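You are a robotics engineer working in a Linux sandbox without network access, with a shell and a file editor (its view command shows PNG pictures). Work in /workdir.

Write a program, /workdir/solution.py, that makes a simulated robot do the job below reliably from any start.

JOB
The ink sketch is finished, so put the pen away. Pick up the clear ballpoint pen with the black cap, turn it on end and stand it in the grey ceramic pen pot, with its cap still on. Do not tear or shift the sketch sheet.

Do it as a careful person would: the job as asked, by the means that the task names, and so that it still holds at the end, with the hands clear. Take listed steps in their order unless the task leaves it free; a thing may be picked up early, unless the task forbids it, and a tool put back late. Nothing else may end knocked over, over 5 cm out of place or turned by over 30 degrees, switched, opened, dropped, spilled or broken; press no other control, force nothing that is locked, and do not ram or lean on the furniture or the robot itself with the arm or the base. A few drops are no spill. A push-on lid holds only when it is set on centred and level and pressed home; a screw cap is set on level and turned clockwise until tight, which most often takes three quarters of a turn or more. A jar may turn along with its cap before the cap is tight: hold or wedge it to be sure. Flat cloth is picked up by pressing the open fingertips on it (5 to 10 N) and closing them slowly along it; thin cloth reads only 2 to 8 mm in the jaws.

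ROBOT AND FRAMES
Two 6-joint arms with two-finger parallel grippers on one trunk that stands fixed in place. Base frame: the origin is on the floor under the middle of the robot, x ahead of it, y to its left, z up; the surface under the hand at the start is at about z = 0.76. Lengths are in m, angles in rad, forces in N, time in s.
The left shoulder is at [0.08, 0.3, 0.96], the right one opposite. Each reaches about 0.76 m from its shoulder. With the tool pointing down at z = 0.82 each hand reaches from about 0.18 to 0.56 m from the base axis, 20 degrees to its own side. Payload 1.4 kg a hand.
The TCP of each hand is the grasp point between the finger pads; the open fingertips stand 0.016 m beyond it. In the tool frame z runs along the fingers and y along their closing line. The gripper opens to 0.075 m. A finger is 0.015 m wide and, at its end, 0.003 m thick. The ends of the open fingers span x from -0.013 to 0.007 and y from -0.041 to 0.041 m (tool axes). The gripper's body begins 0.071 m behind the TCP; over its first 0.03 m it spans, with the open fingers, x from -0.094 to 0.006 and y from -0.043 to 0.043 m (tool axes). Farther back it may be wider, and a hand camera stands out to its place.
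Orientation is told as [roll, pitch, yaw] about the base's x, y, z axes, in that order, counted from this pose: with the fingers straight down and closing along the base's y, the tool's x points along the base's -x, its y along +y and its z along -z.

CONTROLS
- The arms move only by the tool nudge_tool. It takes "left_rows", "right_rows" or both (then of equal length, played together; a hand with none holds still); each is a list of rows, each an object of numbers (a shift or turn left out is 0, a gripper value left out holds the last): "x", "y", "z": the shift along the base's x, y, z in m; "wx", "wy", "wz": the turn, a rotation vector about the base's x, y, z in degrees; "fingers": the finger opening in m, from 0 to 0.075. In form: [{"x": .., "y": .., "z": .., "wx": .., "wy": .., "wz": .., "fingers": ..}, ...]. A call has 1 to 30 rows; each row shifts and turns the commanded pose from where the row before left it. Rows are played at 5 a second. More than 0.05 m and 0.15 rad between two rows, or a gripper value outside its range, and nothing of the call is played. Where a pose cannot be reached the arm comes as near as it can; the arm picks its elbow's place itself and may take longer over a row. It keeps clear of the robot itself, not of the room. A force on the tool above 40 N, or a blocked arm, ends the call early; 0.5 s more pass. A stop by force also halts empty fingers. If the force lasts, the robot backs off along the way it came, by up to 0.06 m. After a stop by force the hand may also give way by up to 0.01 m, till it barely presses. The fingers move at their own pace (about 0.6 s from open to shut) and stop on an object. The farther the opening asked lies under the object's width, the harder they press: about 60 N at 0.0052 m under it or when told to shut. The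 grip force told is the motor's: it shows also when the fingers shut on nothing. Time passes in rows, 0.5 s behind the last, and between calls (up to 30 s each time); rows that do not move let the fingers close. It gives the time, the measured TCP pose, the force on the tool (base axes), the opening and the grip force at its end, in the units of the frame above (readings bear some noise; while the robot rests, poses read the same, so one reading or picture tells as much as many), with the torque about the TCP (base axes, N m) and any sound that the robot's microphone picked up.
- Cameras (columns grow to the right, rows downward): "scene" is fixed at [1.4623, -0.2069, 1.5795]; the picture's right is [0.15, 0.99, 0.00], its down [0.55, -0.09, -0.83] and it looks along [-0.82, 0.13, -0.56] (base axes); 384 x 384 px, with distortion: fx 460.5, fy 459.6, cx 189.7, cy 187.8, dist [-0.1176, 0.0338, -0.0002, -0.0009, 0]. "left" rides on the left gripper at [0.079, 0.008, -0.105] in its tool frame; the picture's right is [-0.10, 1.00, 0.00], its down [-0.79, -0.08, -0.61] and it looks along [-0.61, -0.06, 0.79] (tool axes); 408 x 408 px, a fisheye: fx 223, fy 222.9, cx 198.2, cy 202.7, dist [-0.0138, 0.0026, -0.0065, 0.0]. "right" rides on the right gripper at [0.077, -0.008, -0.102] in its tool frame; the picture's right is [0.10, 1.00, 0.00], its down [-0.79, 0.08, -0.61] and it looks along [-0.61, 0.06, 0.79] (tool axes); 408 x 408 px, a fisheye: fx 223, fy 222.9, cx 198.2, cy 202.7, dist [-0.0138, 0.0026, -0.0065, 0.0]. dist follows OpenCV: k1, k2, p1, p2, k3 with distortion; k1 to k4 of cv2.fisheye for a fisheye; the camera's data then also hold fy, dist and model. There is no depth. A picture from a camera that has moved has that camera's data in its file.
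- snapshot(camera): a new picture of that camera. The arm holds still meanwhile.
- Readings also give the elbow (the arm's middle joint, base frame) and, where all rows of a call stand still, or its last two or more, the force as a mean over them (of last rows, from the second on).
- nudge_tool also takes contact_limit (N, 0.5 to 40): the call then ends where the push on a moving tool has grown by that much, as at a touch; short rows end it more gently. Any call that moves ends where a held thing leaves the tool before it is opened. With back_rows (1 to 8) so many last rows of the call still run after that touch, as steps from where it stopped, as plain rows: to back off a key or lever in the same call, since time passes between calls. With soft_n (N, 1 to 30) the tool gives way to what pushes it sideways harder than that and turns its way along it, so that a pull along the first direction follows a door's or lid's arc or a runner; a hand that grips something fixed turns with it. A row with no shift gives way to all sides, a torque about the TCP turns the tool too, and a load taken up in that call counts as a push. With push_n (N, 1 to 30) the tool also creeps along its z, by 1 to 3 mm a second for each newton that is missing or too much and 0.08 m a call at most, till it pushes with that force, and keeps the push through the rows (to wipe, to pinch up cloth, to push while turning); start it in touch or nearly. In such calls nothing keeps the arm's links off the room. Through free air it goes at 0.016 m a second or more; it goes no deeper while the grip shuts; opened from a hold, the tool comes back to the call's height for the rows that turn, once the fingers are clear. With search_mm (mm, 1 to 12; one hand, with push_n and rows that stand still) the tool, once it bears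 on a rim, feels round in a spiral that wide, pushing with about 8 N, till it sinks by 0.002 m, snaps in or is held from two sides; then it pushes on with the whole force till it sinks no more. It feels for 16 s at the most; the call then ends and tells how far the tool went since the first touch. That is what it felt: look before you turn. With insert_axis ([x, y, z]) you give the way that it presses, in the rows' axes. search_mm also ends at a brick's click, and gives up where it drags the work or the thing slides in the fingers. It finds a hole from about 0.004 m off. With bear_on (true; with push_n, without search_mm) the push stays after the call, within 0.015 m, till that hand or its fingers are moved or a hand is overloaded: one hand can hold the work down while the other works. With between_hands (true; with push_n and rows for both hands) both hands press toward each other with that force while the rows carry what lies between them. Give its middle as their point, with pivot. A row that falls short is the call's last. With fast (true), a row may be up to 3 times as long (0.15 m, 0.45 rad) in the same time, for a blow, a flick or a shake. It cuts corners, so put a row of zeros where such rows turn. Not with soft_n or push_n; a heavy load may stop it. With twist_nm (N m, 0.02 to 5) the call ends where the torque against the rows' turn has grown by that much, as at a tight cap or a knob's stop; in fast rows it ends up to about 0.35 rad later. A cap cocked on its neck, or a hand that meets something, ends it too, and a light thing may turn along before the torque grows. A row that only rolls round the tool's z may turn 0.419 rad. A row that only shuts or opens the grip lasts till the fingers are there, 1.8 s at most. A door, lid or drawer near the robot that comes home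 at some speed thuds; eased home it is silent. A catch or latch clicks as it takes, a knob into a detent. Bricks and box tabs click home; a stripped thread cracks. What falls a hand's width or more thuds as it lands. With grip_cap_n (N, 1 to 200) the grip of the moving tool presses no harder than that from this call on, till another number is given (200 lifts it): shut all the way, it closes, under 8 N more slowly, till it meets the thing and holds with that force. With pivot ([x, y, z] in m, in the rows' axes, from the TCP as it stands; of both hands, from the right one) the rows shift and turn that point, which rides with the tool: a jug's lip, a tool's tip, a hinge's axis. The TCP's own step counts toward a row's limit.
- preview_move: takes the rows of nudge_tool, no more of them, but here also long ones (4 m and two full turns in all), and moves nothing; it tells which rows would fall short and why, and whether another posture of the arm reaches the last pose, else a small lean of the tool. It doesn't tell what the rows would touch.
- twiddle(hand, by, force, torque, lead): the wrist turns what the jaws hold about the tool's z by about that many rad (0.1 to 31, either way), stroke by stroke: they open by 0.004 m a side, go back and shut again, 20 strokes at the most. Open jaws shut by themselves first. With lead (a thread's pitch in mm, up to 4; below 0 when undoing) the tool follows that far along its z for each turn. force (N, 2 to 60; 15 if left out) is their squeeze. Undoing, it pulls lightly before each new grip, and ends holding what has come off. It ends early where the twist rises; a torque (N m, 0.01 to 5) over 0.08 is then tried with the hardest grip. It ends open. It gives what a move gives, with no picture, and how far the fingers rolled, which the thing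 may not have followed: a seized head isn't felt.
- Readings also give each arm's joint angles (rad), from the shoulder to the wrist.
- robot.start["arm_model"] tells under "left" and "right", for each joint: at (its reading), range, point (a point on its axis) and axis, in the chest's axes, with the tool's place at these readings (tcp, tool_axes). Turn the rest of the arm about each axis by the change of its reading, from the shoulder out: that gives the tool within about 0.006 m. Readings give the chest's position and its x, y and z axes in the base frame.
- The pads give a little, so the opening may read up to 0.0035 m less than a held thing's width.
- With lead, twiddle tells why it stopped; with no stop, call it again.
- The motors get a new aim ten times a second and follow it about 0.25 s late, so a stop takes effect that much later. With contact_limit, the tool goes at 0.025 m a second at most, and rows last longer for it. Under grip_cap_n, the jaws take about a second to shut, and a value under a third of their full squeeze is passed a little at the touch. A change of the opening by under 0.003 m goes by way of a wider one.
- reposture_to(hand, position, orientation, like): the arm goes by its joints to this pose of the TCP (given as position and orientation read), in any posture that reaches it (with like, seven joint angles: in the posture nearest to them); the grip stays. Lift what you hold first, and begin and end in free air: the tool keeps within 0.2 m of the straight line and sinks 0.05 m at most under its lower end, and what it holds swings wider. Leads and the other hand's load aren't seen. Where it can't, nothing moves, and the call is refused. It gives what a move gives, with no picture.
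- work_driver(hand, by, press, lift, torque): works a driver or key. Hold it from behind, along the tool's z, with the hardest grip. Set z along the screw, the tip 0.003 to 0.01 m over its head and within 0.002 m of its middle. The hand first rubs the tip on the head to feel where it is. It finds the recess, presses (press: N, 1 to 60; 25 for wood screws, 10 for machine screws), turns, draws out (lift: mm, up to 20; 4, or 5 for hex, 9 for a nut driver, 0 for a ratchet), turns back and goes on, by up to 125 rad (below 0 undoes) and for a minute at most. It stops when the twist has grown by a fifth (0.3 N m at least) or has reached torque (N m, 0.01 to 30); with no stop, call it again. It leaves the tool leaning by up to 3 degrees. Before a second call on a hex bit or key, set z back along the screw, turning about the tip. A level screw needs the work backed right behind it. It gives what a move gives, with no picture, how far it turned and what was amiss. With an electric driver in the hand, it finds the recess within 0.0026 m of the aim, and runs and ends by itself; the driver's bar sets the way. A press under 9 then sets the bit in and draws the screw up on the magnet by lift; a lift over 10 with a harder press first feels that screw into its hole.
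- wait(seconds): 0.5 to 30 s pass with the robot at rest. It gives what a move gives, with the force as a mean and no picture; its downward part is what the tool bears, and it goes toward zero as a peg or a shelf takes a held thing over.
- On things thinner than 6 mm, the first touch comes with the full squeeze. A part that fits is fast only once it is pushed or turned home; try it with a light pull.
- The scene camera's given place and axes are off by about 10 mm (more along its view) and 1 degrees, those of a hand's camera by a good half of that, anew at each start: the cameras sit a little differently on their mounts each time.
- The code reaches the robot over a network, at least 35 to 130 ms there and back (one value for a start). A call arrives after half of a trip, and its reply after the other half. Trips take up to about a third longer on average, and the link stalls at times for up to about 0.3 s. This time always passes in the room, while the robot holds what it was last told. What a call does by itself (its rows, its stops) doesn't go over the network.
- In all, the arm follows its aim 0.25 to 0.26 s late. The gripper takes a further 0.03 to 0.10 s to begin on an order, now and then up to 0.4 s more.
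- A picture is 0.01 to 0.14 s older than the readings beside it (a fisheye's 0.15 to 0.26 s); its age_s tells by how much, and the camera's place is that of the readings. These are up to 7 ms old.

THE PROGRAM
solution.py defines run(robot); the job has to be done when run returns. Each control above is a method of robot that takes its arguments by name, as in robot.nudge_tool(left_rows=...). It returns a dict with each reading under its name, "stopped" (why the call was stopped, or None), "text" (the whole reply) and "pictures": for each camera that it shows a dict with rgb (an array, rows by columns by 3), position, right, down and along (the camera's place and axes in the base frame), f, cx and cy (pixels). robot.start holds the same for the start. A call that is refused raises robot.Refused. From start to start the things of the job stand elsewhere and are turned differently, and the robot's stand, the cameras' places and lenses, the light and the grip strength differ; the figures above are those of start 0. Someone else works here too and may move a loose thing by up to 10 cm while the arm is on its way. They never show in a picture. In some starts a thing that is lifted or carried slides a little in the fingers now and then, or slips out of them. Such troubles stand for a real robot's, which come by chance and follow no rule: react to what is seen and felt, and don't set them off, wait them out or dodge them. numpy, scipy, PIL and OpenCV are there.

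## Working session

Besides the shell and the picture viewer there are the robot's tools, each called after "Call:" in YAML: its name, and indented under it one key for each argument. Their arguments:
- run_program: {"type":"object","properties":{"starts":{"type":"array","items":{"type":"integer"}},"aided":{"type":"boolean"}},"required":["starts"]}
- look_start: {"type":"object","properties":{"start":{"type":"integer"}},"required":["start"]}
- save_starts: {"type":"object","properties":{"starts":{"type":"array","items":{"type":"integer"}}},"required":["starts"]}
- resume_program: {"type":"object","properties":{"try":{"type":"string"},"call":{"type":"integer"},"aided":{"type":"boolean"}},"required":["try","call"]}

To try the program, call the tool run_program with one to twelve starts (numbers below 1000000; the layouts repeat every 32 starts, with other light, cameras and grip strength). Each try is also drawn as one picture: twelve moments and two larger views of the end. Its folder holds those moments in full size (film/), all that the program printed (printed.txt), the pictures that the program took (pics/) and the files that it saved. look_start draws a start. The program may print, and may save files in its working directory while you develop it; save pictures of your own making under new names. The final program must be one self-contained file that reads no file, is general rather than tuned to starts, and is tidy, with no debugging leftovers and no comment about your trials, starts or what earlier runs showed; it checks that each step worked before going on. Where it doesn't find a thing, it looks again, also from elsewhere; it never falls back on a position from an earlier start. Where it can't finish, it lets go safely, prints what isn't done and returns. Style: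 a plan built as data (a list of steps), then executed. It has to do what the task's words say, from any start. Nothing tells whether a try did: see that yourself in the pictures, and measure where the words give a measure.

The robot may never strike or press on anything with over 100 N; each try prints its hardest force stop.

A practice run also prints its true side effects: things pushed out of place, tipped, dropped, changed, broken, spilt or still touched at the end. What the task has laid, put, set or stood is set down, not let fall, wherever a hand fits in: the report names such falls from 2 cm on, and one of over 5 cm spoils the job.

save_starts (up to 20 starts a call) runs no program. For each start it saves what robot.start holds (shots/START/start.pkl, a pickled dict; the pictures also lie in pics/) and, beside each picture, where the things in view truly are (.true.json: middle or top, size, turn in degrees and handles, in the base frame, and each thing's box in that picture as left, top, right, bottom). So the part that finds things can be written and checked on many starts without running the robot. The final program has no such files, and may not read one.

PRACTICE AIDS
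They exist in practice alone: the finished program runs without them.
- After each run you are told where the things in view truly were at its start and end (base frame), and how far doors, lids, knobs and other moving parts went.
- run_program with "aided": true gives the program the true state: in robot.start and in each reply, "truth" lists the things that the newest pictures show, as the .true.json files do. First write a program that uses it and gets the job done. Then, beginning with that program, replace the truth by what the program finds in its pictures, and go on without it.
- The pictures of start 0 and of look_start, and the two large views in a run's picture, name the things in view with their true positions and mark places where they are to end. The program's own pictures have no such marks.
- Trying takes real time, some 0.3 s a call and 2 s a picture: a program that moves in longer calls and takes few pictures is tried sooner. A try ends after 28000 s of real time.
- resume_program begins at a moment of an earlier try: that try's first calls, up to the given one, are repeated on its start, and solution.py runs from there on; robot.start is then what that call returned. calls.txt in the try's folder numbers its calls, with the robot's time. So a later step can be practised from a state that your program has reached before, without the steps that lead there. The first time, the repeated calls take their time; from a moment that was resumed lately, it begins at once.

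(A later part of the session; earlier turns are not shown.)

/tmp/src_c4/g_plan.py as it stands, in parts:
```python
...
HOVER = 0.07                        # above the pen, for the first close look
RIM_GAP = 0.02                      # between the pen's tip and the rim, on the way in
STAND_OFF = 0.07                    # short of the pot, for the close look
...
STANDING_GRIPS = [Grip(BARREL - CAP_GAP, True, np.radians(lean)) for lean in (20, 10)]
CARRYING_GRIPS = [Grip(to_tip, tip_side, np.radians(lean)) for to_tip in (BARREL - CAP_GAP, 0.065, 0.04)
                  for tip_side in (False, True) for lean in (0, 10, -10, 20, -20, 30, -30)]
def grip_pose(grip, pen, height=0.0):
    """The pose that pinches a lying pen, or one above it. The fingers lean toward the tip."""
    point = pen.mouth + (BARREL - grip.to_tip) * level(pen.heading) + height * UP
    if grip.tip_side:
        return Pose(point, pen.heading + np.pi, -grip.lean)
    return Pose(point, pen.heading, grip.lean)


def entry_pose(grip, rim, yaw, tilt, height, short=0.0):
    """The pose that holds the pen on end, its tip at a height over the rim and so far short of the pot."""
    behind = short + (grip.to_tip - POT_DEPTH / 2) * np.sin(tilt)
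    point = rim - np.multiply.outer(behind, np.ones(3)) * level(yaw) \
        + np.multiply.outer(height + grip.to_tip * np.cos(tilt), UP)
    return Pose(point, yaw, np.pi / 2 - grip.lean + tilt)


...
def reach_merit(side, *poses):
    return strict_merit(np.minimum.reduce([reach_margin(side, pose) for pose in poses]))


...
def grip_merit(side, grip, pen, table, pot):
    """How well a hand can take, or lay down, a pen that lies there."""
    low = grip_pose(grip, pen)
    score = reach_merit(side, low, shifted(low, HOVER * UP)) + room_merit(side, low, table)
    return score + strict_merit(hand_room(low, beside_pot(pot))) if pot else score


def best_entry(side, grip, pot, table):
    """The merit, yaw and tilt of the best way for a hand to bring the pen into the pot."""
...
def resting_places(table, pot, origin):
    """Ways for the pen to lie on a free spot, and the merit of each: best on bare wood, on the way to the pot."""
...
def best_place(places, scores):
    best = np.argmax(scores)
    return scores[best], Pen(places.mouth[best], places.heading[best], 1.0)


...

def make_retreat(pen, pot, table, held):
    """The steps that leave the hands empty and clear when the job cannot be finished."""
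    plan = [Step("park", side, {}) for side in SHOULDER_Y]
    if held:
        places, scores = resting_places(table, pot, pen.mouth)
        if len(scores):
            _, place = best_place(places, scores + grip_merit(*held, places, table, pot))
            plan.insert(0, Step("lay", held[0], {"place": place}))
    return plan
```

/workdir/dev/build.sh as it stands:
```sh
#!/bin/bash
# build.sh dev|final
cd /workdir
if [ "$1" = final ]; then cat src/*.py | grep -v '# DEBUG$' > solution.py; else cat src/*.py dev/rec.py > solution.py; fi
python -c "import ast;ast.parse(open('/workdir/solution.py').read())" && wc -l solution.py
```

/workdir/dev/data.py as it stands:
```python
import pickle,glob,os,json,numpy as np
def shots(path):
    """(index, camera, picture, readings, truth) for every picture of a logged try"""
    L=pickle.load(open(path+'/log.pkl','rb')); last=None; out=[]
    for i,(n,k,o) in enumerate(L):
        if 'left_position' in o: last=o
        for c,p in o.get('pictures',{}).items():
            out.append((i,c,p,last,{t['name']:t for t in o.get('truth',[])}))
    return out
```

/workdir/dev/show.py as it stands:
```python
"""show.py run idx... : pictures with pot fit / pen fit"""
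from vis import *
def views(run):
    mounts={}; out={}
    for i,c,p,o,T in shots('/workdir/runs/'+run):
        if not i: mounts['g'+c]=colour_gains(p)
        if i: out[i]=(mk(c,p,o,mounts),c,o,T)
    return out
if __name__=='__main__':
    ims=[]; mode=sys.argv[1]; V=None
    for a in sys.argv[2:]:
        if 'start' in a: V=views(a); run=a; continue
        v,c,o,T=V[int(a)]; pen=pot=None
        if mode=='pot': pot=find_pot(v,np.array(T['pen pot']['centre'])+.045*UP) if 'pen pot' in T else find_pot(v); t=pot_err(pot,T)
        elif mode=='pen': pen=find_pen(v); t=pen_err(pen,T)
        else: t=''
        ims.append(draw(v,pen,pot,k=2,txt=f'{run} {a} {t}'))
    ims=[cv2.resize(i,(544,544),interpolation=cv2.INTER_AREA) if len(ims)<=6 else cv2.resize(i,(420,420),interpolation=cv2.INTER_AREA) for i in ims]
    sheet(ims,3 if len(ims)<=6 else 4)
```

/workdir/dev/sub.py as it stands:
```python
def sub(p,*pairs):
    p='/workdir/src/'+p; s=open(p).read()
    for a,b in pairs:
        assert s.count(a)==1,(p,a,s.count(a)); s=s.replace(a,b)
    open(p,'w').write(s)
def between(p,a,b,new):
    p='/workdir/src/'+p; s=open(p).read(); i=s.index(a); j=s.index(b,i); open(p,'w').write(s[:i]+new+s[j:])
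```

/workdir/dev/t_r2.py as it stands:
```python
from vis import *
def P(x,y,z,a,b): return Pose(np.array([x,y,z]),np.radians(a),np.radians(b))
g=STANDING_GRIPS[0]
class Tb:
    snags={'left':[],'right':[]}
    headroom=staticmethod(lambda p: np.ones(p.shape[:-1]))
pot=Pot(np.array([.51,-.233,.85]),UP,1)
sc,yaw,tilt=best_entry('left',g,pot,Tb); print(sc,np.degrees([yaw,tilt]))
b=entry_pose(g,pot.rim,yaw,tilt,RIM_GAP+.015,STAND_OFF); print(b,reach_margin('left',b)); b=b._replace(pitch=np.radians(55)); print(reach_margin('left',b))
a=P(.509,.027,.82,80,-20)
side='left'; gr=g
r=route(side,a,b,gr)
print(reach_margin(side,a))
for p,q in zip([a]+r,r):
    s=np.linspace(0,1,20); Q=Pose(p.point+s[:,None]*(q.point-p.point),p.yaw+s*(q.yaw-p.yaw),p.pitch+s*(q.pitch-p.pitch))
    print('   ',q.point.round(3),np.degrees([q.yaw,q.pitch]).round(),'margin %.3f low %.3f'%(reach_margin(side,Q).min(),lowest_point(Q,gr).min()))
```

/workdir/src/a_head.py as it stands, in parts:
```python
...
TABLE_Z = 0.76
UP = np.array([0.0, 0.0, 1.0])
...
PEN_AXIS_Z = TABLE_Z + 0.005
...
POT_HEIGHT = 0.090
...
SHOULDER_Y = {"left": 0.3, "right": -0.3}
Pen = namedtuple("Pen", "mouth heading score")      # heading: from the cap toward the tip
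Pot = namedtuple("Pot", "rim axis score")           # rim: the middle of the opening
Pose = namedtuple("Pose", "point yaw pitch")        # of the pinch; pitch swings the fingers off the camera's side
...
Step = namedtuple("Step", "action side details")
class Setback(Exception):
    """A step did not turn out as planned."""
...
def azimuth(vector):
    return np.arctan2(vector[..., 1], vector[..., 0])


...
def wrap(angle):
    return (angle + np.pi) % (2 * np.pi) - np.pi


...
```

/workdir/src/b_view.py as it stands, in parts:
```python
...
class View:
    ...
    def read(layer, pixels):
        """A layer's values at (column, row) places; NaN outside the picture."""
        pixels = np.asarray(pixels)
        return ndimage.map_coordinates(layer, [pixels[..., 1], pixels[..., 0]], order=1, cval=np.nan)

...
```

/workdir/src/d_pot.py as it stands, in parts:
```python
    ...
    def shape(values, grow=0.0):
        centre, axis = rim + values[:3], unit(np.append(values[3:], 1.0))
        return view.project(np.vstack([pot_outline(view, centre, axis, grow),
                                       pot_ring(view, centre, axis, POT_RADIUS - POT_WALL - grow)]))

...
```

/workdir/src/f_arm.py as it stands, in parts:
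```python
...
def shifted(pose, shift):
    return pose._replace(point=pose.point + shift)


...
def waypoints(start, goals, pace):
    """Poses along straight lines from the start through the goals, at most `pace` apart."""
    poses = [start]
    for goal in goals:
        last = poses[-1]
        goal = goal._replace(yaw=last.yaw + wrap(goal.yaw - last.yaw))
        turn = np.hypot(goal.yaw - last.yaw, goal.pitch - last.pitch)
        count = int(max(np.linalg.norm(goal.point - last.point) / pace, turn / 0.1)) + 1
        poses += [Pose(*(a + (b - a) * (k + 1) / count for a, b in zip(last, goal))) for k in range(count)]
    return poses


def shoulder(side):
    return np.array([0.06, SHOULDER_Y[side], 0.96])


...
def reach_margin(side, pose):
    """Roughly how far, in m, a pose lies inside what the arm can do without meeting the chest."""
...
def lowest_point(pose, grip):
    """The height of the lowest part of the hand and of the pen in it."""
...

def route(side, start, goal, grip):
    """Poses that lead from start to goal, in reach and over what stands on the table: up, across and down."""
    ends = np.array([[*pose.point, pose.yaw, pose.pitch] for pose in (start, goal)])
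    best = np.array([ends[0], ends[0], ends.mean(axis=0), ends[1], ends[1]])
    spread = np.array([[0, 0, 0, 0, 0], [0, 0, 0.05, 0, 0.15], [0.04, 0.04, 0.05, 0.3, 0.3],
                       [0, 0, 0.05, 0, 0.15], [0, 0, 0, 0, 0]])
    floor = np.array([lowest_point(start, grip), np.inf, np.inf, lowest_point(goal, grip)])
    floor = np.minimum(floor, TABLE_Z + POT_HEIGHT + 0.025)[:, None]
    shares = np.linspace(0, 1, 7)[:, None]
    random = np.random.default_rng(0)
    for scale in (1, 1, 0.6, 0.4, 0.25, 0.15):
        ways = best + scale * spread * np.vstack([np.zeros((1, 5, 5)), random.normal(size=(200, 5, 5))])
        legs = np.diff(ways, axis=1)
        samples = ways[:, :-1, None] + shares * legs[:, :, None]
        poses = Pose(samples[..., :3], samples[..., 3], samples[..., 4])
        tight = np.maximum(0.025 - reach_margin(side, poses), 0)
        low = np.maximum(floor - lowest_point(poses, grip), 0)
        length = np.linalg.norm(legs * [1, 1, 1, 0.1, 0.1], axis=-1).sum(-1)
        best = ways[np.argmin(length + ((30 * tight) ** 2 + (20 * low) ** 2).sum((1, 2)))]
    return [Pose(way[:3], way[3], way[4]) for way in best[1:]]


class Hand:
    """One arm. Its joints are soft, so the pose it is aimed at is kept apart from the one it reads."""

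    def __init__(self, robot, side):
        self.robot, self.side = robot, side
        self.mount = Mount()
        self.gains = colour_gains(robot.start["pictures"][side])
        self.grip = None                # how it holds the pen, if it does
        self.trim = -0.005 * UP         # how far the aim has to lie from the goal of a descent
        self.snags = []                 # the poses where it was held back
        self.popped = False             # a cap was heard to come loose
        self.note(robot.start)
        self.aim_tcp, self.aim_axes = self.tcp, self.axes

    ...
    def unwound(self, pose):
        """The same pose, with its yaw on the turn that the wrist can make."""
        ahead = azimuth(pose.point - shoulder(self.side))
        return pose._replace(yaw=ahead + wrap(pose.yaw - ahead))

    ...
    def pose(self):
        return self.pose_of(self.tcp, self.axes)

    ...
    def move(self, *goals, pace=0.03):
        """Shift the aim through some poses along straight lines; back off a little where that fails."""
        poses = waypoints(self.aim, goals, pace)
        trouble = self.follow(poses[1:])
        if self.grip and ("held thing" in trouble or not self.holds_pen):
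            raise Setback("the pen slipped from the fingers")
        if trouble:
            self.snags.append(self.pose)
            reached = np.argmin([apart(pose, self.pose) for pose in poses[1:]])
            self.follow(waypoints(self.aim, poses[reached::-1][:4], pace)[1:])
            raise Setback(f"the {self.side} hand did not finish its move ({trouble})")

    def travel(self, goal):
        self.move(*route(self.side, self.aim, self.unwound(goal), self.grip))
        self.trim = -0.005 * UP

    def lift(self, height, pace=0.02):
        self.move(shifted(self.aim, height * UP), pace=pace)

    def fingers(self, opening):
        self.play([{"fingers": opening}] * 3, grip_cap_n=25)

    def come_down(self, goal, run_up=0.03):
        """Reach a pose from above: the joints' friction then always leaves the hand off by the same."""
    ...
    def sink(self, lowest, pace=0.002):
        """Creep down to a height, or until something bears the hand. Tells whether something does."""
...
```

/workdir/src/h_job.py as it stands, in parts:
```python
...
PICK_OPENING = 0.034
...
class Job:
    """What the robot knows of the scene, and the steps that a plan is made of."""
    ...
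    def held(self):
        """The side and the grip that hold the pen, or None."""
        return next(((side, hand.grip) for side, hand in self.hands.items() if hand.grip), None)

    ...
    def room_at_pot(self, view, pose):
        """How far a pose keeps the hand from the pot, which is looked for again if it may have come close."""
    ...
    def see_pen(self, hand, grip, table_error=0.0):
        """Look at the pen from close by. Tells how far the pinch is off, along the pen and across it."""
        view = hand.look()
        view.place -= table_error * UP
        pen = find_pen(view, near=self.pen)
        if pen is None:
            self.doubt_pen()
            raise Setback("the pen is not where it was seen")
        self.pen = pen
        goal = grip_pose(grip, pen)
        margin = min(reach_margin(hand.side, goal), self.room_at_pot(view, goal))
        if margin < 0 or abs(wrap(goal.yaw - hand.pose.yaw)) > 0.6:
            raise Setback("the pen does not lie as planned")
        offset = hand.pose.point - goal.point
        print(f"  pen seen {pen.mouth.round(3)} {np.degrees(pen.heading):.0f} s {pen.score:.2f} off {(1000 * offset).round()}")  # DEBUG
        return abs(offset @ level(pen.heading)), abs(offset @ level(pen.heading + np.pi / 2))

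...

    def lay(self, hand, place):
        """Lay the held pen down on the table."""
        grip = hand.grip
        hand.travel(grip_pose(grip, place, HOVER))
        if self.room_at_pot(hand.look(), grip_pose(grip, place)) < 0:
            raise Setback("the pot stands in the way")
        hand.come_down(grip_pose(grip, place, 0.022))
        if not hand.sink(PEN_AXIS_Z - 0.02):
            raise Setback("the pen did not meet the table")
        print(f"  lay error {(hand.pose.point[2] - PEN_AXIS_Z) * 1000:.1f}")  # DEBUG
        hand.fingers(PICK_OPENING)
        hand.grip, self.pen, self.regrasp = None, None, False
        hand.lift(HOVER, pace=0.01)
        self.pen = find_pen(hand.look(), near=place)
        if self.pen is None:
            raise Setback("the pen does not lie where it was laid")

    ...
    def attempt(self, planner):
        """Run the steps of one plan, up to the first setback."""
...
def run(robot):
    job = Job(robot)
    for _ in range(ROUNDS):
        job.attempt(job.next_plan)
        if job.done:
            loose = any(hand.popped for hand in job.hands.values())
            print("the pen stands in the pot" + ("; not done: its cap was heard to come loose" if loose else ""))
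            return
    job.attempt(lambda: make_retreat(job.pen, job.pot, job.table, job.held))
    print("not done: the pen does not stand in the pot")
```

```bash
cd /workdir/dev; cat > t_route2.py <<'E'
from vis import *
from multiprocessing import Pool
class Tb:
    snags={'left':[],'right':[]}
    headroom=staticmethod(lambda p: np.ones(p.shape[:-1]))
def unw(side,p):
    a=azimuth(p.point-shoulder(side)); return p._replace(yaw=a+wrap(p.yaw-a))
def cases(n):
    rng=np.random.default_rng(1); out=[]
    def lying(side,grips,h):
        while True:
            g=grips[rng.integers(len(grips))]; pen=Pen(np.array([rng.uniform(.28,.6),rng.uniform(-.3,.3),PEN_AXIS_Z]),rng.uniform(-np.pi,np.pi),1)
            if reach_merit(side,grip_pose(g,pen),grip_pose(g,pen,HOVER))>-2: return g,unw(side,grip_pose(g,pen,h))
    def atpot(side,g):
        while True:
            pot=Pot(np.array([rng.uniform(.4,.7),rng.uniform(-.4,.1),.85]),UP,1); sc,yaw,tilt=best_entry(side,g,pot,Tb)
            if sc>-4: return unw(side,entry_pose(g,pot.rim,yaw,tilt,RIM_GAP+.015,STAND_OFF)._replace(pitch=np.radians(55)))
    for k in range(n):
        side=('left','right')[k%2]; rest=Pose(np.array([0.32,1.1*SHOULDER_Y[side],1.0]),0.,.2); kind=(k//2)%5
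        if kind==0: out.append(('to pen',side,rest,lying(side,CARRYING_GRIPS,HOVER)[1],None))
        if kind==1: g,a=lying(side,CARRYING_GRIPS,.05); out.append(('relay',side,a,lying(side,[g],HOVER)[1],g))
        if kind==2: g,a=lying(side,STANDING_GRIPS,.05); out.append(('to pot',side,a,atpot(side,g),g))
        if kind==3: out.append(('park',side,lying(side,CARRYING_GRIPS,HOVER)[1],rest,None))
        if kind==4: out.append(('again',side,lying(side,CARRYING_GRIPS,HOVER)[1],lying(side,STANDING_GRIPS,HOVER)[1],None))
    return out
def one(c):
    kind,side,a,b,g=c; t=time.time(); r=route(side,a,b,g); t=time.time()-t
    M=[];Lw=[]
    for j,(p,q) in enumerate(zip([a]+r,r)):
        s=np.linspace(0,1,30); Q=Pose(p.point+s[:,None]*(q.point-p.point),p.yaw+s*(q.yaw-p.yaw),p.pitch+s*(q.pitch-p.pitch))
        M.append(reach_margin(side,Q).min())
        if 0<j<len(r)-1: Lw.append(lowest_point(Q,g).min())
    return kind,min(M),min(Lw),len(waypoints(a,r,0.03)),t,float(reach_margin(side,b))
if __name__=='__main__':
    R=Pool(2).map(one,cases(300))
    for kind in('to pen','relay','to pot','park','again'):
        X=np.array([r[1:] for r in R if r[0]==kind]); print(kind,'neg',(X[:,0]<0).sum(),'of',len(X),'margin',np.percentile(X[:,0],[0,10,50]),'low',np.percentile(X[:,1],[0,10,50]),'rows',np.percentile(X[:,2],[50,100]),'t %.2f'%X[:,3].mean(),'goal',X[:,4].min().round(3))
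E
python t_route2.py
```

```text
to pen neg 0 of 60 margin [0.0085 0.0181 0.0326] low [0.847  0.8728 0.8746] rows [19. 47.] t 0.11 goal 0.009
relay neg 0 of 60 margin [0.002  0.0088 0.0243] low [0.8332 0.8614 0.8732] rows [21. 61.] t 0.11 goal 0.007
to pot neg 1 of 60 margin [-0.0204  0.0177  0.0336] low [0.8524 0.8722 0.8746] rows [23. 39.] t 0.11 goal 0.026
park neg 0 of 60 margin [0.0075 0.0194 0.0304] low [0.8442 0.872  0.8742] rows [19. 40.] t 0.11 goal 0.033
again neg 0 of 60 margin [0.0032 0.0116 0.0271] low [0.851  0.8728 0.8742] rows [22. 49.] t 0.11 goal 0.006
```

```bash
cd /workdir/dev; python - <<'E'
from sub import *
between('f_arm.py','def route(','class Hand:','''def route(side, start, goal, grip, random):
    """Poses that lead from start to goal, in reach and over what stands on the table: up, across and down."""
    floor = np.array([lowest_point(start, grip), np.inf, np.inf, lowest_point(goal, grip)])
    floor = np.minimum(floor, TABLE_Z + POT_HEIGHT + 0.025)[:, None]

    def cost(ways):
        legs = np.diff(ways, axis=1)
        samples = ways[:, :-1, None] + np.linspace(0, 1, 9)[:, None] * legs[:, :, None]
        poses = Pose(samples[..., :3], samples[..., 3], samples[..., 4])
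        margin = reach_margin(side, poses)
        tight = (30 * np.maximum(0.025 - margin, 0)) ** 2 + 100 * np.maximum(0.008 - margin, 0)
        low = (20 * np.maximum(floor - lowest_point(poses, grip), 0)) ** 2
        return np.linalg.norm(legs * [1, 1, 1, 0.1, 0.1], axis=-1).sum(-1) + 0.8 * (tight + low).sum((1, 2))

    def improved(way):
        spread = np.array([[0, 0, 0, 0, 0], [0, 0, 0.05, 0, 0.15], [0.04, 0.04, 0.05, 0.3, 0.3],
                           [0, 0, 0.05, 0, 0.15], [0, 0, 0, 0, 0]])
        for scale in (1, 1, 0.8, 0.6, 0.4, 0.25, 0.15):
            ways = way + scale * spread * np.vstack([np.zeros((1, 5, 5)), random.normal(size=(100, 5, 5))])
            way = ways[np.argmin(cost(ways))]
        return way

    first, last = (np.array([*pose.point, pose.yaw, pose.pitch]) for pose in (start, goal))
    ways = np.array([improved(np.array([first, first, (first + last) / 2, last, last])) for _ in range(4)])
    return [Pose(stop[:3], stop[3], stop[4]) for stop in ways[np.argmin(cost(ways)), 1:]]


''')
sub('f_arm.py',('self.unwound(goal), self.grip))','self.unwound(goal), self.grip, self.random))'),
('''        self.grip = None                # how''','''        self.random = np.random.default_rng(0)
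        self.grip = None                # how'''))
E
sed -i 's/r=route(side,a,b,g);/r=route(side,a,b,g,np.random.default_rng(int(1e6*a.yaw+1e6*b.yaw)%9999));/; s/cases(300)/cases(600)/' t_route2.py; python t_route2.py; sed -i 's/r=route(side,a,b,gr)/r=route(side,a,b,gr,np.random.default_rng())/' t_r2.py; for i in 1 2 3; do python t_r2.py | tail -4; done
```

```text
to pen neg 0 of 120 margin [0.0059 0.017  0.0322] low [0.8446 0.872  0.8743] rows [19. 46.] t 0.32 goal 0.006
relay neg 0 of 120 margin [0.0066 0.0121 0.0255] low [0.8189 0.8649 0.873 ] rows [21. 67.] t 0.34 goal 0.007
to pot neg 0 of 120 margin [0.0057 0.018  0.0296] low [0.8332 0.872  0.8743] rows [24. 44.] t 0.34 goal 0.026
park neg 0 of 120 margin [0.0057 0.016  0.0305] low [0.8453 0.872  0.8745] rows [19. 42.] t 0.32 goal 0.033
again neg 0 of 120 margin [0.0058 0.0138 0.0263] low [0.8221 0.8717 0.8732] rows [21.5 49. ] t 0.32 goal 0.006
    [0.509 0.027 0.887] [ 80. -25.] margin 0.024 low 0.814
    [0.343 0.08  0.928] [30. 12.] margin 0.022 low 0.875
    [ 0.465 -0.18   0.971] [-50.  52.] margin 0.035 low 0.873
    [ 0.465 -0.18   0.975] [-50.  55.] margin 0.035 low 0.880
    [0.509 0.027 0.882] [ 80. -25.] margin 0.026 low 0.814
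    [0.317 0.014 0.926] [28.  8.] margin 0.024 low 0.869
    [ 0.465 -0.18   0.977] [-50.  55.] margin 0.034 low 0.875
    [ 0.465 -0.18   0.975] [-50.  55.] margin 0.047 low 0.882
    [0.509 0.027 0.884] [ 80. -24.] margin 0.024 low 0.814
    [0.329 0.002 0.923] [35.  3.] margin 0.024 low 0.873
    [ 0.465 -0.18   0.982] [-50.  69.] margin 0.025 low 0.872
    [ 0.465 -0.18   0.975] [-50.  55.] margin 0.047 low 0.882
```

```bash
cd /workdir/dev; python - <<'E'
from sub import *
sub('f_arm.py',('''        goal = goal._replace(yaw=last.yaw + wrap(goal.yaw - last.yaw))
''',''),
('poses = waypoints(self.aim, goals, pace)','poses = waypoints(self.aim, map(self.unwound, goals), pace)'))
sub('h_job.py',('''        margin = min(reach_margin(hand.side, goal), self.room_at_pot(view, goal))
        if margin < 0 or''','''        margins = [reach_margin(hand.side, pose) for pose in (goal, shifted(goal, HOVER * UP))]
        if min(*margins, self.room_at_pot(view, goal)) < 0 or'''),
('''        hand.come_down(grip_pose(grip, place, 0.022))
        if not hand.sink(PEN_AXIS_Z - 0.02):
            raise Setback("the pen did not meet the table")
        print(f"  lay error {(hand.pose.point[2] - PEN_AXIS_Z) * 1000:.1f}")  # DEBUG
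        hand.fingers(PICK_OPENING)
        hand.grip, self.pen, self.regrasp = None, None, False
        hand.lift(HOVER, pace=0.01)
''','''        hand.come_down(grip_pose(grip, place, 0.022))
        self.set_down(hand)
'''),
('''    def lay(self, hand, place):
        """Lay the held pen down on the table."""''','''    def set_down(self, hand):
        """Lower the held pen until it rests on something, and let go."""
        if not hand.sink(PEN_AXIS_Z - 0.02):
            raise Setback("the pen did not meet the table")
        print(f"  lay error {(hand.pose.point[2] - PEN_AXIS_Z) * 1000:.1f}")  # DEBUG
        hand.fingers(PICK_OPENING)
        hand.grip, self.pen, self.regrasp = None, None, False
        hand.lift(HOVER, pace=0.01)

    def lay(self, hand, place):
        """Lay the held pen on a free spot of the table."""'''),
('''    job.attempt(lambda: make_retreat(job.pen, job.pot, job.table, job.held))
''','''    for anywhere in (False, False, True):
        job.attempt(lambda: make_retreat(job.pen, job.pot, job.table, job.held, anywhere))
'''))
s=open('/workdir/src/g_plan.py').read(); s=s[:s.index('def make_retreat')]+'''def make_retreat(pen, pot, table, held, anywhere):
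    """The steps that leave the hands empty and clear when the job cannot be finished."""
    parking = [Step("park", side, {}) for side in SHOULDER_Y]
    if not held:
        return parking
    places, scores = resting_places(table, pot, pen.mouth)
    if anywhere or not len(scores):
        return [Step("set_down", held[0], {})] + parking
    _, place = best_place(places, scores + grip_merit(*held, places, table, pot))
    return [Step("lay", held[0], {"place": place})] + parking


'''
open('/workdir/src/g_plan.py','w').write(s)
E
tail -c 300 ../src/g_plan.py | cat -A | tail -4; cat faults.py mkfault.py
```

```text
    _, place = best_place(places, scores + grip_merit(*held, places, table, pot))$
    return [Step("lay", held[0], {"place": place})] + parking$
$
$


# ---- dev only: fault injection
def inject(robot):
    name=None
    for t in robot.start.get('truth',[]):
        if t['name']=='pen pot':
            for (x,y),n in FAULTS.items():
                if abs(x-t['centre'][0])+abs(y-t['centre'][1])<0.003: name=n
    print('FAULT',name)
    if not name: return
    G=globals(); S=dict(n=0,done=False)
    if name.startswith('flat'):
        G['CARRYING_GRIPS']=[g for g in CARRYING_GRIPS if g.tip_side and g.lean<-0.3 and g.to_tip<0.08]; name=name[4:]
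    kind,*arg=name.split(':'); arg=[float(a) for a in arg]
    def drop(hand):
        robot.nudge_tool(**{hand.side+'_rows':[{'fingers':0.03}]*3}); hand.note(robot.nudge_tool(**{hand.side+'_rows':[{'fingers':0.0}]*4}))
        S['done']=True; print('dropped at',hand.pose.point.round(3))
    if kind=='drop':      # drop:k:share  k-th travel with the pen
        old=Hand.travel
        def travel(hand,goal):
            if hand.grip and not S['done']:
                S['n']+=1
                if S['n']==arg[0]:
                    P=waypoints(hand.aim,route(hand.side,hand.aim,hand.unwound(goal),hand.grip),0.03)
                    hand.follow(P[1:max(2,int(len(P)*arg[1]))]); drop(hand); raise Setback('held thing left')
            old(hand,goal)
        Hand.travel=travel
    if kind=='droppot':   # at the k-th look at the pot
        old=Job.see_pot
        def see_pot(job,hand,anywhere=False):
            S['n']+=1
            if S['n']==arg[0]: drop(hand)
            return old(job,hand,anywhere)
        Job.see_pot=see_pot
    if kind in('pen','pot'):
        old=Job.survey
        def survey(job):
            old(job)
            if not S['done']:
                S['done']=True; d=np.array([arg[0],arg[1],0])
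                if kind=='pen': job.pen=Pen(job.pen.mouth+d,wrap(job.pen.heading+np.radians(arg[2])),1.0)
                else: job.pot=job.pot._replace(rim=job.pot.rim+d)
        Job.survey=survey
    if kind=='views': G['USUAL_VIEWPOINTS']=99
    if kind=='giveup': G['ROUNDS']=2; G['pen_enters']=lambda *a:False
    if kind=='nopot':
        old=Job.stand
        def stand(job,hand):
            G['find_pot']=lambda *a,**k:None; old(job,hand)
        Job.stand=stand; G['ROUNDS']=2
    if kind=='slide':     # slide:k:mm:deg  the k-th pick really holds otherwise
        old=Job.pick
        def pick(job,hand,grip):
            S['n']+=1
            if S['n']!=arg[0]: return old(job,hand,grip)
            old(job,hand,grip._replace(to_tip=grip.to_tip+arg[1]/1000,lean=grip.lean+np.radians(arg[2]))); hand.grip=grip
        Job.pick=pick
    if kind=='turn':      # turn:deg:paper  lay the pen tip toward the robot, then only flat grips
        old=Job.stand
        def stand(job,hand):
            if S['done']: return old(job,hand)
            S['done']=True
            places,scores=resting_places(job.table,job.pot,job.pen.mouth)
            on=job.table.off_paper(places.mouth+0.1*level(places.heading))==0
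            scores=scores+grip_merit(hand.side,hand.grip,places,job.table,job.pot)-20*np.abs(wrap(places.heading-np.radians(arg[0])))+6*arg[1]*on
            place=best_place(places,scores)[1]; print('turned to',place); job.lay(hand,place)
            G['CARRYING_GRIPS']=[g for g in CARRYING_GRIPS if g.tip_side and g.lean<-0.3 and g.to_tip<0.08]
            raise Setback('injected')
        Job.stand=stand
import sys,glob,pickle,subprocess,json
F={}
for a in sys.argv[1:]:
    s,n=a.split('='); s=int(s)%32
    fs=[f for f in glob.glob('/workdir/runs/*/log.pkl') if f.split('/')[-2][:3] in ('012','015','016','017','022','023') and int(f.split('start')[1].split('/')[0])%32==s]
    L=pickle.load(open(sorted(fs)[-1],'rb'))
    c=[t for t in L[0][2]['truth'] if t['name']=='pen pot'][0]['centre']; F[(c[0],c[1])]=n
subprocess.run(['/workdir/dev/build.sh','dev'])
s=open('/workdir/solution.py').read().replace('    try: _run(r)','    inject(r)\n    try: _run(r)')
open('/workdir/solution.py','w').write(s+open('/workdir/dev/faults.py').read()+f'FAULTS={F}\n'); print(F)
```

```bash
cd /workdir/dev; sed -i "s/'022','023')/'022','023','027')/" mkfault.py; sed -i 's/hand.unwound(goal),hand.grip),0.03)/hand.unwound(goal),hand.grip,hand.random),0.03)/' faults.py; cat >> faults.py <<'E'
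    if kind=='nogain': G['colour_gains']=lambda p:np.ones(3)
    if kind=='leftonly':
        oldm=reach_merit; G['reach_merit']=lambda side,*p: oldm(side,*p)-(np.inf if side=='right' else 0)
    if kind=='last':
        def lay(job,hand,place): raise Setback('injected')
        Job.lay=lay; G['ROUNDS']=1
E
python - <<'E'
import glob,pickle
D={}
for f in sorted(glob.glob('/workdir/runs/*/log.pkl')):
    r=f.split('/')[-2]
    if r[:3] in ('012','015','016','017','022','023','027'):
        L=pickle.load(open(f,'rb')); T={t['name']:t['centre'] for t in L[0][2].get('truth',[])}
        D[int(r[9:])%32]=(T.get('pen pot',[0,0])[:2],T.get('ballpoint pen',[0,0])[:2])
for k in sorted(D): print(k,D[k],end='; ')
E
python mkfault.py 12=nogain 7=leftonly 3=last 14=leftonly
```

```text
2 ([0.721, -0.24], [0.562, 0.141]); 3 ([0.526, -0.393], [0.562, 0.091]); 4 ([0.504, -0.363], [0.462, 0.141]); 5 ([0.548, 0.016], [0.263, 0.391]); 6 ([0.677, -0.296], [0.562, 0.141]); 7 ([0.475, -0.31], [0.512, 0.141]); 8 ([0.653, -0.222], [0.562, 0.141]); 9 ([0.482, -0.375], [0.512, 0.091]); 10 ([0.464, -0.223], [0.562, 0.141]); 11 ([0.58, -0.283], [0.512, 0.091]); 12 ([0.51, -0.233], [0.462, 0.141]); 13 ([0.473, -0.343], [0.512, 0.141]); 14 ([0.492, -0.267], [0.562, 0.091]); 15 ([0.497, -0.264], [0.512, 0.141]); 16 ([0.574, -0.237], [0.462, 0.141]); 17 ([0.512, -0.227], [0.512, 0.141]); 18 ([0.45, -0.277], [0.512, 0.091]); 19 ([0.567, -0.259], [0.462, 0.141]); 20 ([0.544, 0.025], [0.263, 0.391]); 21 ([0.595, -0.235], [0.562, 0.141]); 22 ([0.482, -0.286], [0.512, 0.141]); 23 ([0.712, -0.256], [0.562, 0.141]); 1250 solution.py
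{(0.51, -0.233): 'nogain', (0.475, -0.31): 'leftonly', (0.526, -0.393): 'last', (0.492, -0.267): 'leftonly'}
```

Call:
run_program:
  starts: [958636,7,3,14]
  aided: true

```text
start 958636: the program ran to its end; ended at 234 s after 166 calls; force stops 0; side effects: none; picture: runs/032_start958636/film.png
truly, at the start (base frame, m): ballpoint pen middle [0.462, 0.141, 0.765], turned -51.0 degrees; pen pot middle [0.51, -0.233, 0.805], turned 53.0 degrees; model stand middle [0.469, 0.639, 0.43], turned 0.0 degrees; curtain ring middle [0.435, 0.435, 0.839], slid to 0.0 (shut 0.0, open -0.226); curtain ring middle [0.355, 0.435, 0.839], slid to 0.0 (shut 0.0, open -0.15); pen cap middle [0.434, 0.207, 0.766], turned -50.0 degrees; block magnet middle [0.41, 0.19, 0.763], turned 3.0 degrees; curtain ring middle [0.295, 0.435, 0.839], slid to -0.0 (shut 0.0, open -0.094); curtain ring middle [0.253, 0.435, 0.839], slid to -0.0 (shut 0.0, open -0.056); block magnet middle [0.414, -0.137, 0.763], turned 24.0 degrees; wing nut middle [0.283, -0.12, 0.816], turned 0.0 degrees; washer middle [0.283, -0.12, 0.804], turned 0.0 degrees; washer middle [0.283, -0.12, 0.802], turned 0.0 degrees; hex lock nut middle [0.283, -0.12, 0.797], turned 0.0 degrees; curtain ring middle [0.596, 0.435, 0.839], slid to 0.0 (shut 0.0, open -0.379); push pin middle [0.645, 0.197, 0.773], turned 0.0 degrees
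truly, at the end (base frame, m): ballpoint pen middle [0.517, -0.225, 0.826], turned -150.0 degrees; pen pot middle [0.51, -0.233, 0.805], turned 53.0 degrees; model stand middle [0.469, 0.639, 0.43], turned 0.0 degrees; curtain ring middle [0.435, 0.435, 0.839], slid to 0.0 (shut 0.0, open -0.226); curtain ring middle [0.518, 0.435, 0.839], slid to 0.0 (shut 0.0, open -0.305); wing nut middle [0.283, -0.12, 0.816], turned 0.0 degrees; pen cap middle [0.537, -0.193, 0.887], turned -150.0 degrees; washer middle [0.283, -0.12, 0.804], turned 0.0 degrees; washer middle [0.283, -0.12, 0.802], turned 0.0 degrees; block magnet middle [0.41, 0.189, 0.763], turned 3.0 degrees; block magnet middle [0.414, -0.137, 0.763], turned 24.0 degrees; curtain ring middle [0.596, 0.435, 0.839], slid to 0.0 (shut 0.0, open -0.379); block magnet middle [0.408, 0.031, 0.763], turned 76.0 degrees; plaster wedge middle [0.664, 0.552, 0.897], turned 15.0 degrees; push pin middle [0.645, 0.197, 0.773], turned 0.0 degrees; bud vase middle [0.61, 0.64, 0.935], turned 0.0 degrees
truly, parts that move: curtain ring slides from 0 (shut) to -226 (open) mm: 0 at the start, 0 to 0 on the way, 0 at the end; curtain ring slides from 0 (shut) to -150 (open) mm: 0 at the start, 0 to 0 on the way, 0 at the end; curtain ring slides from 0 (shut) to -94 (open) mm: -0 at the start, -0 to -0 on the way, -0 at the end; curtain ring slides from 0 (shut) to -56 (open) mm: -0 at the start, -0 to -0 on the way, -0 at the end; curtain ring slides from 0 (shut) to -379 (open) mm: 0 at the start, 0 to 0 on the way, 0 at the end; model turntable turns from 0 (shut) to 90 (open) degrees: 0 at the start, 0 to 0 on the way, 0 at the end; curtain ring slides from 0 (shut) to -305 (open) mm: 0 at the start, 0 to 0 on the way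, 0 at the end; curtain ring slides from 0 (shut) to -439 (open) mm: 0 at the start, 0 to 0 on the way, 0 at the end
FAULT nogain
the pen stands in the pot

start 7: the program ran to its end; ended at 207 s after 159 calls; force stops 0; side effects: none; picture: runs/032_start7/film.png
truly, at the start (base frame, m): ballpoint pen middle [0.512, 0.141, 0.765], turned -51.0 degrees; pen pot middle [0.475, -0.31, 0.805], turned 47.0 degrees; model stand middle [0.519, 0.639, 0.43], turned 0.0 degrees; curtain ring middle [0.405, 0.435, 0.839], slid to 0.0 (shut 0.0, open -0.15); curtain ring middle [0.345, 0.435, 0.839], slid to -0.0 (shut 0.0, open -0.094); curtain ring middle [0.485, 0.435, 0.839], slid to 0.0 (shut 0.0, open -0.226); curtain ring middle [0.303, 0.435, 0.839], slid to -0.0 (shut 0.0, open -0.056); pen cap middle [0.484, 0.207, 0.766], turned -50.0 degrees; block magnet middle [0.46, 0.19, 0.763], turned 3.0 degrees; curtain ring middle [0.26, 0.435, 0.839], slid to -0.0 (shut 0.0, open -0.017); wing nut middle [0.333, -0.12, 0.816], turned 0.0 degrees; washer middle [0.333, -0.12, 0.804], turned 0.0 degrees; washer middle [0.333, -0.12, 0.802], turned 0.0 degrees; hex lock nut middle [0.333, -0.12, 0.797], turned 0.0 degrees; block magnet middle [0.464, -0.137, 0.763], turned 24.0 degrees; curtain ring middle [0.568, 0.435, 0.839], slid to 0.0 (shut 0.0, open -0.305)
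truly, at the end (base frame, m): ballpoint pen middle [0.47, -0.3, 0.826], turned -170.0 degrees; pen pot middle [0.475, -0.31, 0.805], turned 47.0 degrees; model stand middle [0.519, 0.639, 0.43], turned 0.0 degrees; pen cap middle [0.444, -0.273, 0.887], turned -170.0 degrees; curtain ring middle [0.345, 0.435, 0.839], slid to -0.0 (shut 0.0, open -0.094); curtain ring middle [0.405, 0.435, 0.839], slid to 0.0 (shut 0.0, open -0.15); curtain ring middle [0.485, 0.435, 0.839], slid to 0.0 (shut 0.0, open -0.226); wing nut middle [0.333, -0.12, 0.816], turned 0.0 degrees; block magnet middle [0.46, 0.189, 0.763], turned 3.0 degrees; curtain ring middle [0.568, 0.435, 0.839], slid to 0.0 (shut 0.0, open -0.305); block magnet middle [0.464, -0.137, 0.763], turned 24.0 degrees; model turntable middle [0.45, 0.699, 0.901], turned to 0.0 degrees (shut 0.0, open 90.0); block magnet middle [0.457, 0.031, 0.763], turned 76.0 degrees
truly, parts that move: curtain ring slides from 0 (shut) to -150 (open) mm: 0 at the start, 0 to 0 on the way, 0 at the end; curtain ring slides from 0 (shut) to -94 (open) mm: -0 at the start, -0 to -0 on the way, -0 at the end; curtain ring slides from 0 (shut) to -226 (open) mm: 0 at the start, 0 to 0 on the way, 0 at the end; curtain ring slides from 0 (shut) to -56 (open) mm: -0 at the start, -0 to -0 on the way, -0 at the end; curtain ring slides from 0 (shut) to -17 (open) mm: -0 at the start, -0 to -0 on the way, -0 at the end; curtain ring slides from 0 (shut) to -305 (open) mm: 0 at the start, 0 to 0 on the way, 0 at the end; curtain ring slides from 0 (shut) to -379 (open) mm: 0 at the start, 0 to 0 on the way, 0 at the end; curtain ring slides from 0 (shut) to -439 (open) mm: 0 at the start, 0 to 0 on the way, 0 at the end
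FAULT leftonly
the pen stands in the pot

start 3: the program ran to its end; ended at 113 s after 87 calls; force stops 0; side effects: none; picture: runs/032_start3/film.png
truly, at the start (base frame, m): ballpoint pen middle [0.562, 0.091, 0.765], turned -51.0 degrees; pen pot middle [0.526, -0.393, 0.805], turned 177.0 degrees; model stand middle [0.569, 0.589, 0.43], turned 0.0 degrees; curtain ring middle [0.395, 0.385, 0.839], slid to -0.0 (shut 0.0, open -0.094); curtain ring middle [0.353, 0.385, 0.839], slid to -0.0 (shut 0.0, open -0.056); curtain ring middle [0.31, 0.385, 0.839], slid to -0.0 (shut 0.0, open -0.017); wing nut middle [0.383, -0.17, 0.816], turned 0.0 degrees; washer middle [0.383, -0.17, 0.804], turned 0.0 degrees; washer middle [0.383, -0.17, 0.802], turned 0.0 degrees; hex lock nut middle [0.383, -0.17, 0.797], turned 0.0 degrees; block magnet middle [0.514, -0.187, 0.763], turned 24.0 degrees; pen cap middle [0.534, 0.157, 0.766], turned -50.0 degrees; block magnet middle [0.51, 0.14, 0.763], turned 3.0 degrees; curtain ring middle [0.618, 0.385, 0.839], slid to 0.0 (shut 0.0, open -0.305); curtain ring middle [0.696, 0.385, 0.839], slid to 0.0 (shut 0.0, open -0.379); block magnet middle [0.507, -0.019, 0.763], turned 76.0 degrees
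truly, at the end (base frame, m): ballpoint pen middle [0.563, 0.093, 0.765], turned -94.0 degrees; pen pot middle [0.526, -0.393, 0.805], turned 177.0 degrees; model stand middle [0.569, 0.589, 0.43], turned 0.0 degrees; curtain ring middle [0.353, 0.385, 0.839], slid to -0.0 (shut 0.0, open -0.056); curtain ring middle [0.395, 0.385, 0.839], slid to -0.0 (shut 0.0, open -0.094); curtain ring middle [0.455, 0.385, 0.839], slid to 0.0 (shut 0.0, open -0.15); wing nut middle [0.383, -0.17, 0.816], turned 0.0 degrees; hex lock nut middle [0.383, -0.17, 0.797], turned 0.0 degrees; curtain ring middle [0.535, 0.385, 0.839], slid to 0.0 (shut 0.0, open -0.226); block magnet middle [0.51, 0.139, 0.763], turned 3.0 degrees; pen cap middle [0.537, 0.161, 0.766], turned -95.0 degrees; pebble middle [0.545, 0.615, 0.917], turned 40.0 degrees; model turntable middle [0.5, 0.649, 0.901], turned to 0.0 degrees (shut 0.0, open 90.0); block magnet middle [0.508, -0.019, 0.763], turned 76.0 degrees
truly, parts that move: curtain ring slides from 0 (shut) to -94 (open) mm: -0 at the start, -0 to -0 on the way, -0 at the end; curtain ring slides from 0 (shut) to -56 (open) mm: -0 at the start, -0 to -0 on the way, -0 at the end; curtain ring slides from 0 (shut) to -17 (open) mm: -0 at the start, -0 to -0 on the way, -0 at the end; curtain ring slides from 0 (shut) to -305 (open) mm: 0 at the start, 0 to 0 on the way, 0 at the end; curtain ring slides from 0 (shut) to -379 (open) mm: 0 at the start, 0 to 0 on the way, 0 at the end; model turntable turns from 0 (shut) to 90 (open) degrees: 0 at the start, 0 to 0 on the way, 0 at the end; curtain ring slides from 0 (shut) to -150 (open) mm: 0 at the start, 0 to 0 on the way, 0 at the end; curtain ring slides from 0 (shut) to -226 (open) mm: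 0 at the start, 0 to 0 on the way, 0 at the end
FAULT last
setback: injected
setback: injected
setback: injected
not done: the pen does not stand in the pot

start 14: the program ran to its end; ended at 201 s after 152 calls; force stops 0; side effects: none; picture: runs/032_start14/film.png
truly, at the start (base frame, m): ballpoint pen middle [0.562, 0.091, 0.765], turned -51.0 degrees; pen pot middle [0.492, -0.267, 0.805], turned 98.0 degrees; model stand middle [0.569, 0.589, 0.43], turned 0.0 degrees; curtain ring middle [0.395, 0.385, 0.839], slid to -0.0 (shut 0.0, open -0.094); curtain ring middle [0.353, 0.385, 0.839], slid to -0.0 (shut 0.0, open -0.056); curtain ring middle [0.455, 0.385, 0.839], slid to 0.0 (shut 0.0, open -0.15); curtain ring middle [0.31, 0.385, 0.839], slid to -0.0 (shut 0.0, open -0.017); wing nut middle [0.383, -0.17, 0.816], turned 0.0 degrees; washer middle [0.383, -0.17, 0.804], turned 0.0 degrees; washer middle [0.383, -0.17, 0.802], turned 0.0 degrees; hex lock nut middle [0.383, -0.17, 0.797], turned 0.0 degrees; curtain ring middle [0.535, 0.385, 0.839], slid to 0.0 (shut 0.0, open -0.226); block magnet middle [0.514, -0.187, 0.763], turned 24.0 degrees; pen cap middle [0.534, 0.157, 0.766], turned -50.0 degrees; block magnet middle [0.51, 0.14, 0.763], turned 3.0 degrees; curtain ring middle [0.618, 0.385, 0.839], slid to 0.0 (shut 0.0, open -0.305)
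truly, at the end (base frame, m): ballpoint pen middle [0.492, -0.255, 0.826], turned 56.0 degrees; pen pot middle [0.492, -0.266, 0.805], turned 97.0 degrees; model stand middle [0.569, 0.589, 0.43], turned 0.0 degrees; curtain ring middle [0.31, 0.385, 0.839], slid to -0.0 (shut 0.0, open -0.017); curtain ring middle [0.353, 0.385, 0.839], slid to -0.0 (shut 0.0, open -0.056); curtain ring middle [0.395, 0.385, 0.839], slid to -0.0 (shut 0.0, open -0.094); curtain ring middle [0.455, 0.385, 0.839], slid to 0.0 (shut 0.0, open -0.15); pen cap middle [0.482, -0.218, 0.886], turned 56.0 degrees; wing nut middle [0.383, -0.17, 0.816], turned 0.0 degrees; washer middle [0.383, -0.17, 0.804], turned 0.0 degrees; washer middle [0.383, -0.17, 0.802], turned 0.0 degrees; hex lock nut middle [0.383, -0.17, 0.797], turned 0.0 degrees; curtain ring middle [0.535, 0.385, 0.839], slid to 0.0 (shut 0.0, open -0.226); block magnet middle [0.514, -0.187, 0.763], turned 24.0 degrees; pebble middle [0.545, 0.615, 0.917], turned 40.0 degrees; model turntable middle [0.5, 0.649, 0.901], turned to 0.0 degrees (shut 0.0, open 90.0)
truly, parts that move: curtain ring slides from 0 (shut) to -94 (open) mm: -0 at the start, -0 to -0 on the way, -0 at the end; curtain ring slides from 0 (shut) to -56 (open) mm: -0 at the start, -0 to -0 on the way, -0 at the end; curtain ring slides from 0 (shut) to -150 (open) mm: 0 at the start, 0 to 0 on the way, 0 at the end; curtain ring slides from 0 (shut) to -17 (open) mm: -0 at the start, -0 to -0 on the way, -0 at the end; curtain ring slides from 0 (shut) to -226 (open) mm: 0 at the start, 0 to 0 on the way, 0 at the end; curtain ring slides from 0 (shut) to -305 (open) mm: 0 at the start, 0 to 0 on the way, 0 at the end; model turntable turns from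 0 (shut) to 90 (open) degrees: 0 at the start, 0 to 0 on the way, 0 at the end; curtain ring slides from 0 (shut) to -379 (open) mm: 0 at the start, 0 to 0 on the way, 0 at the end
FAULT leftonly
the pen stands in the pot
```

```bash
cd /workdir/dev; for r in 032_start958636 032_start14; do grep -v "pen seen" ../runs/$r/notes.txt | cut -c1-150; done; echo GAINS; python t_all.py PQ 015 016 017 027; echo NOGAINS; NOG=1 python t_all.py PQ 015 016 017 027
```

```text
[0] FAULT nogain
[10] pick: left hand
[10]    {'grip': Grip(to_tip=0.09, tip_side=False, lean=np.float64(0.5235987755982988))}
[34]   table error 2.0
[46] lay: left hand
[46]    {'place': Pen(mouth=array([0.512, 0.008, 0.765]), heading=np.float64(-0.5235987755982988), score=1.0)}
[65]   lay error 4.5
[68] pick: right hand
[68]    {'grip': Grip(to_tip=0.09, tip_side=True, lean=np.float64(0.3490658503988659))}
[98]   table error 9.9
[113] stand: right hand
[113]    {}
[116]   pot seen (array([ 0.513, -0.228,  0.867]), 0.75)
[119]   pot seen (array([ 0.508, -0.227,  0.869]), 0.85)
[141]   pot seen (array([ 0.507, -0.228,  0.866]), 0.85)
[141]   entry blocked False off [  1.   0. -23.]
[141]   enters: inside 0.36 (13) before -0.01 (10) off -0.0020
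[157]   floor [7. 3. 6.]
[163] confirm: right hand
[163]    {}
[165]   standing (0.8, np.float64(1.0))
[165] park: right hand
[165]    {}
[166] the pen stands in the pot
[0] FAULT leftonly
[10] pick: left hand
[10]    {'grip': Grip(to_tip=0.09, tip_side=False, lean=np.float64(0.5235987755982988))}
[32]   table error 6.2
[43] lay: left hand
[43]    {'place': Pen(mouth=array([0.448, 0.056, 0.765]), heading=np.float64(-1.7453292519943295), score=1.0)}
[60]   lay error 5.9
[63] pick: left hand
[63]    {'grip': Grip(to_tip=0.09, tip_side=True, lean=np.float64(0.3490658503988659))}
[88]   table error 1.5
[99] stand: left hand
[99]    {}
[102]   pot seen (array([ 0.496, -0.282,  0.868]), 0.98)
[105]   pot seen (array([ 0.496, -0.281,  0.872]), 0.74)
[125]   pot seen (array([ 0.489, -0.283,  0.871]), 0.69)
[125]   entry blocked False off [  7.   4. -26.]
[125]   enters: inside 0.41 (4) before -0.03 (33) off 0.0000
[143]   floor [9. 3. 1.]
[149] confirm: left hand
[149]    {}
[151]   standing (0.84, np.float64(1.0))
[151] park: left hand
[151]    {}
[152] the pen stands in the pot
GAINS
290 mean 0.976 [(0.59, '17/13', 376, -4), (0.72, '16/5002', 101, 0), (0.72, '15/20052', 94, 6), (0.73, '15/20052', 101, 6), (0.74, '17/7', 146, 1), (0.74, '17/3', 146, 1), (0.79, '16/23', 13, 0), (0.8, '17/13', 88, -1), (0.81, '16/5002', 110, 2), (0.81, '17/13', 95, -1), (0.83, '15/20052', 76, 6), (0.83, '17/7', 155, 3), (0.84, '17/20', 118, 6), (0.85, '17/16', 105, 1)]
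angle []
pen true 87 false 1 worst true [('15/14', 0.48), ('16/3011', 0.53), ('15/21', 0.54), ('16/2034', 0.54)] best false [('17/13', -0.62), ('15/1033', -9.0), ('15/14', -9.0), ('15/20', -9.0)]
pot true 154 false 3 worst true [('15/23', 0.46), ('16/23', 0.47), ('27/776168', 0.52), ('15/20052', 0.54)] best false [('17/13', -0.48), ('15/1033', -9.0), ('15/14', -9.0), ('15/20', -9.0)]
NOGAINS
Still running in the background as job /tmp/bash_jobs.1000/12a9d7046ebb (pid 8666).
```

```bash
cd /workdir/dev; cat t_far.py | head -30; cat t_stand2.py | head -30
```

```text
from vis import *
def far(grips,y,h,skew=0):
    x=np.arange(0.45,0.8,0.005); best=0
    pen=Pen(np.stack([x,0*x+y,0*x+PEN_AXIS_Z],-1),0*x+np.radians(h),1)
    for g in grips:
      for k in {-skew,0,skew}:
        p=grip_pose(g,pen); p=p._replace(yaw=p.yaw+np.radians(k))
        ok=np.minimum(reach_margin('left',p),reach_margin('left',shifted(p,HOVER*UP)))>0.003
        if ok.any(): best=max(best,x[ok].max())
    return round(best,3)
G=CARRYING_GRIPS; G2=G+[Grip(0.09,False,np.radians(40))]; G3=G2+[Grip(0.105,False,np.radians(40))]
for y in(0.05,0.13,0.2,0.28):
    for h in(-90,-67,-45): print(y,h,far(G,y,h),far(G2,y,h),far(G3,y,h),far(G2,y,h,20),far(G2,y,h,30))
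from show import *
import re
from multiprocessing import Pool
def one(run):
    notes=open(f'/workdir/runs/{run}/notes.txt').read()
    idx=[int(i) for i in re.findall(r'\[(\d+)\]\s+standing \(',notes)]
    if not idx: return []
    L=pickle.load(open(f'/workdir/runs/{run}/log.pkl','rb')); R=[]
    ok=run not in('017_start13','023_start11','023_start13','023_start15','023_start17')
    mounts={}
    for i,(n,k,o) in enumerate(L):
        if n!='snapshot': last=o; continue
        o={**last,**o}
        c=k['camera']
        if i not in idx and (c=='scene' or (c in mounts and mounts[c].count>=6)): continue
        v=mk(c,o['pictures'][c],o,mounts)
        if i in idx[:9]:
            t,A,w=rd(o,c); pot=find_pot(v,near=(t+0.122*unit(A[:,2]*[1,1,0]))*[1,1,0]+[0,0,.85]) or find_pot(v)
            R.append((ok,round(float(standing_score(v,pot)),2) if pot else None,run,i))
    return R
if __name__=='__main__':
    runs=[f.split('/')[-2] for pat in sys.argv[1:] for f in sorted(glob.glob(f'/workdir/runs/{pat}*/log.pkl'))]
    R=[r for X in Pool(2).map(one,runs) for r in X]
    print('no pot',[r for r in R if r[1] is None]); R=[r for r in R if r[1] is not None]
    print('true',sum(r[0] for r in R),sorted(r[1:] for r in R if r[0])[:8]); print('false',sum(not r[0] for r in R),sorted((r[1:] for r in R if not r[0]),reverse=True)[:8])
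```

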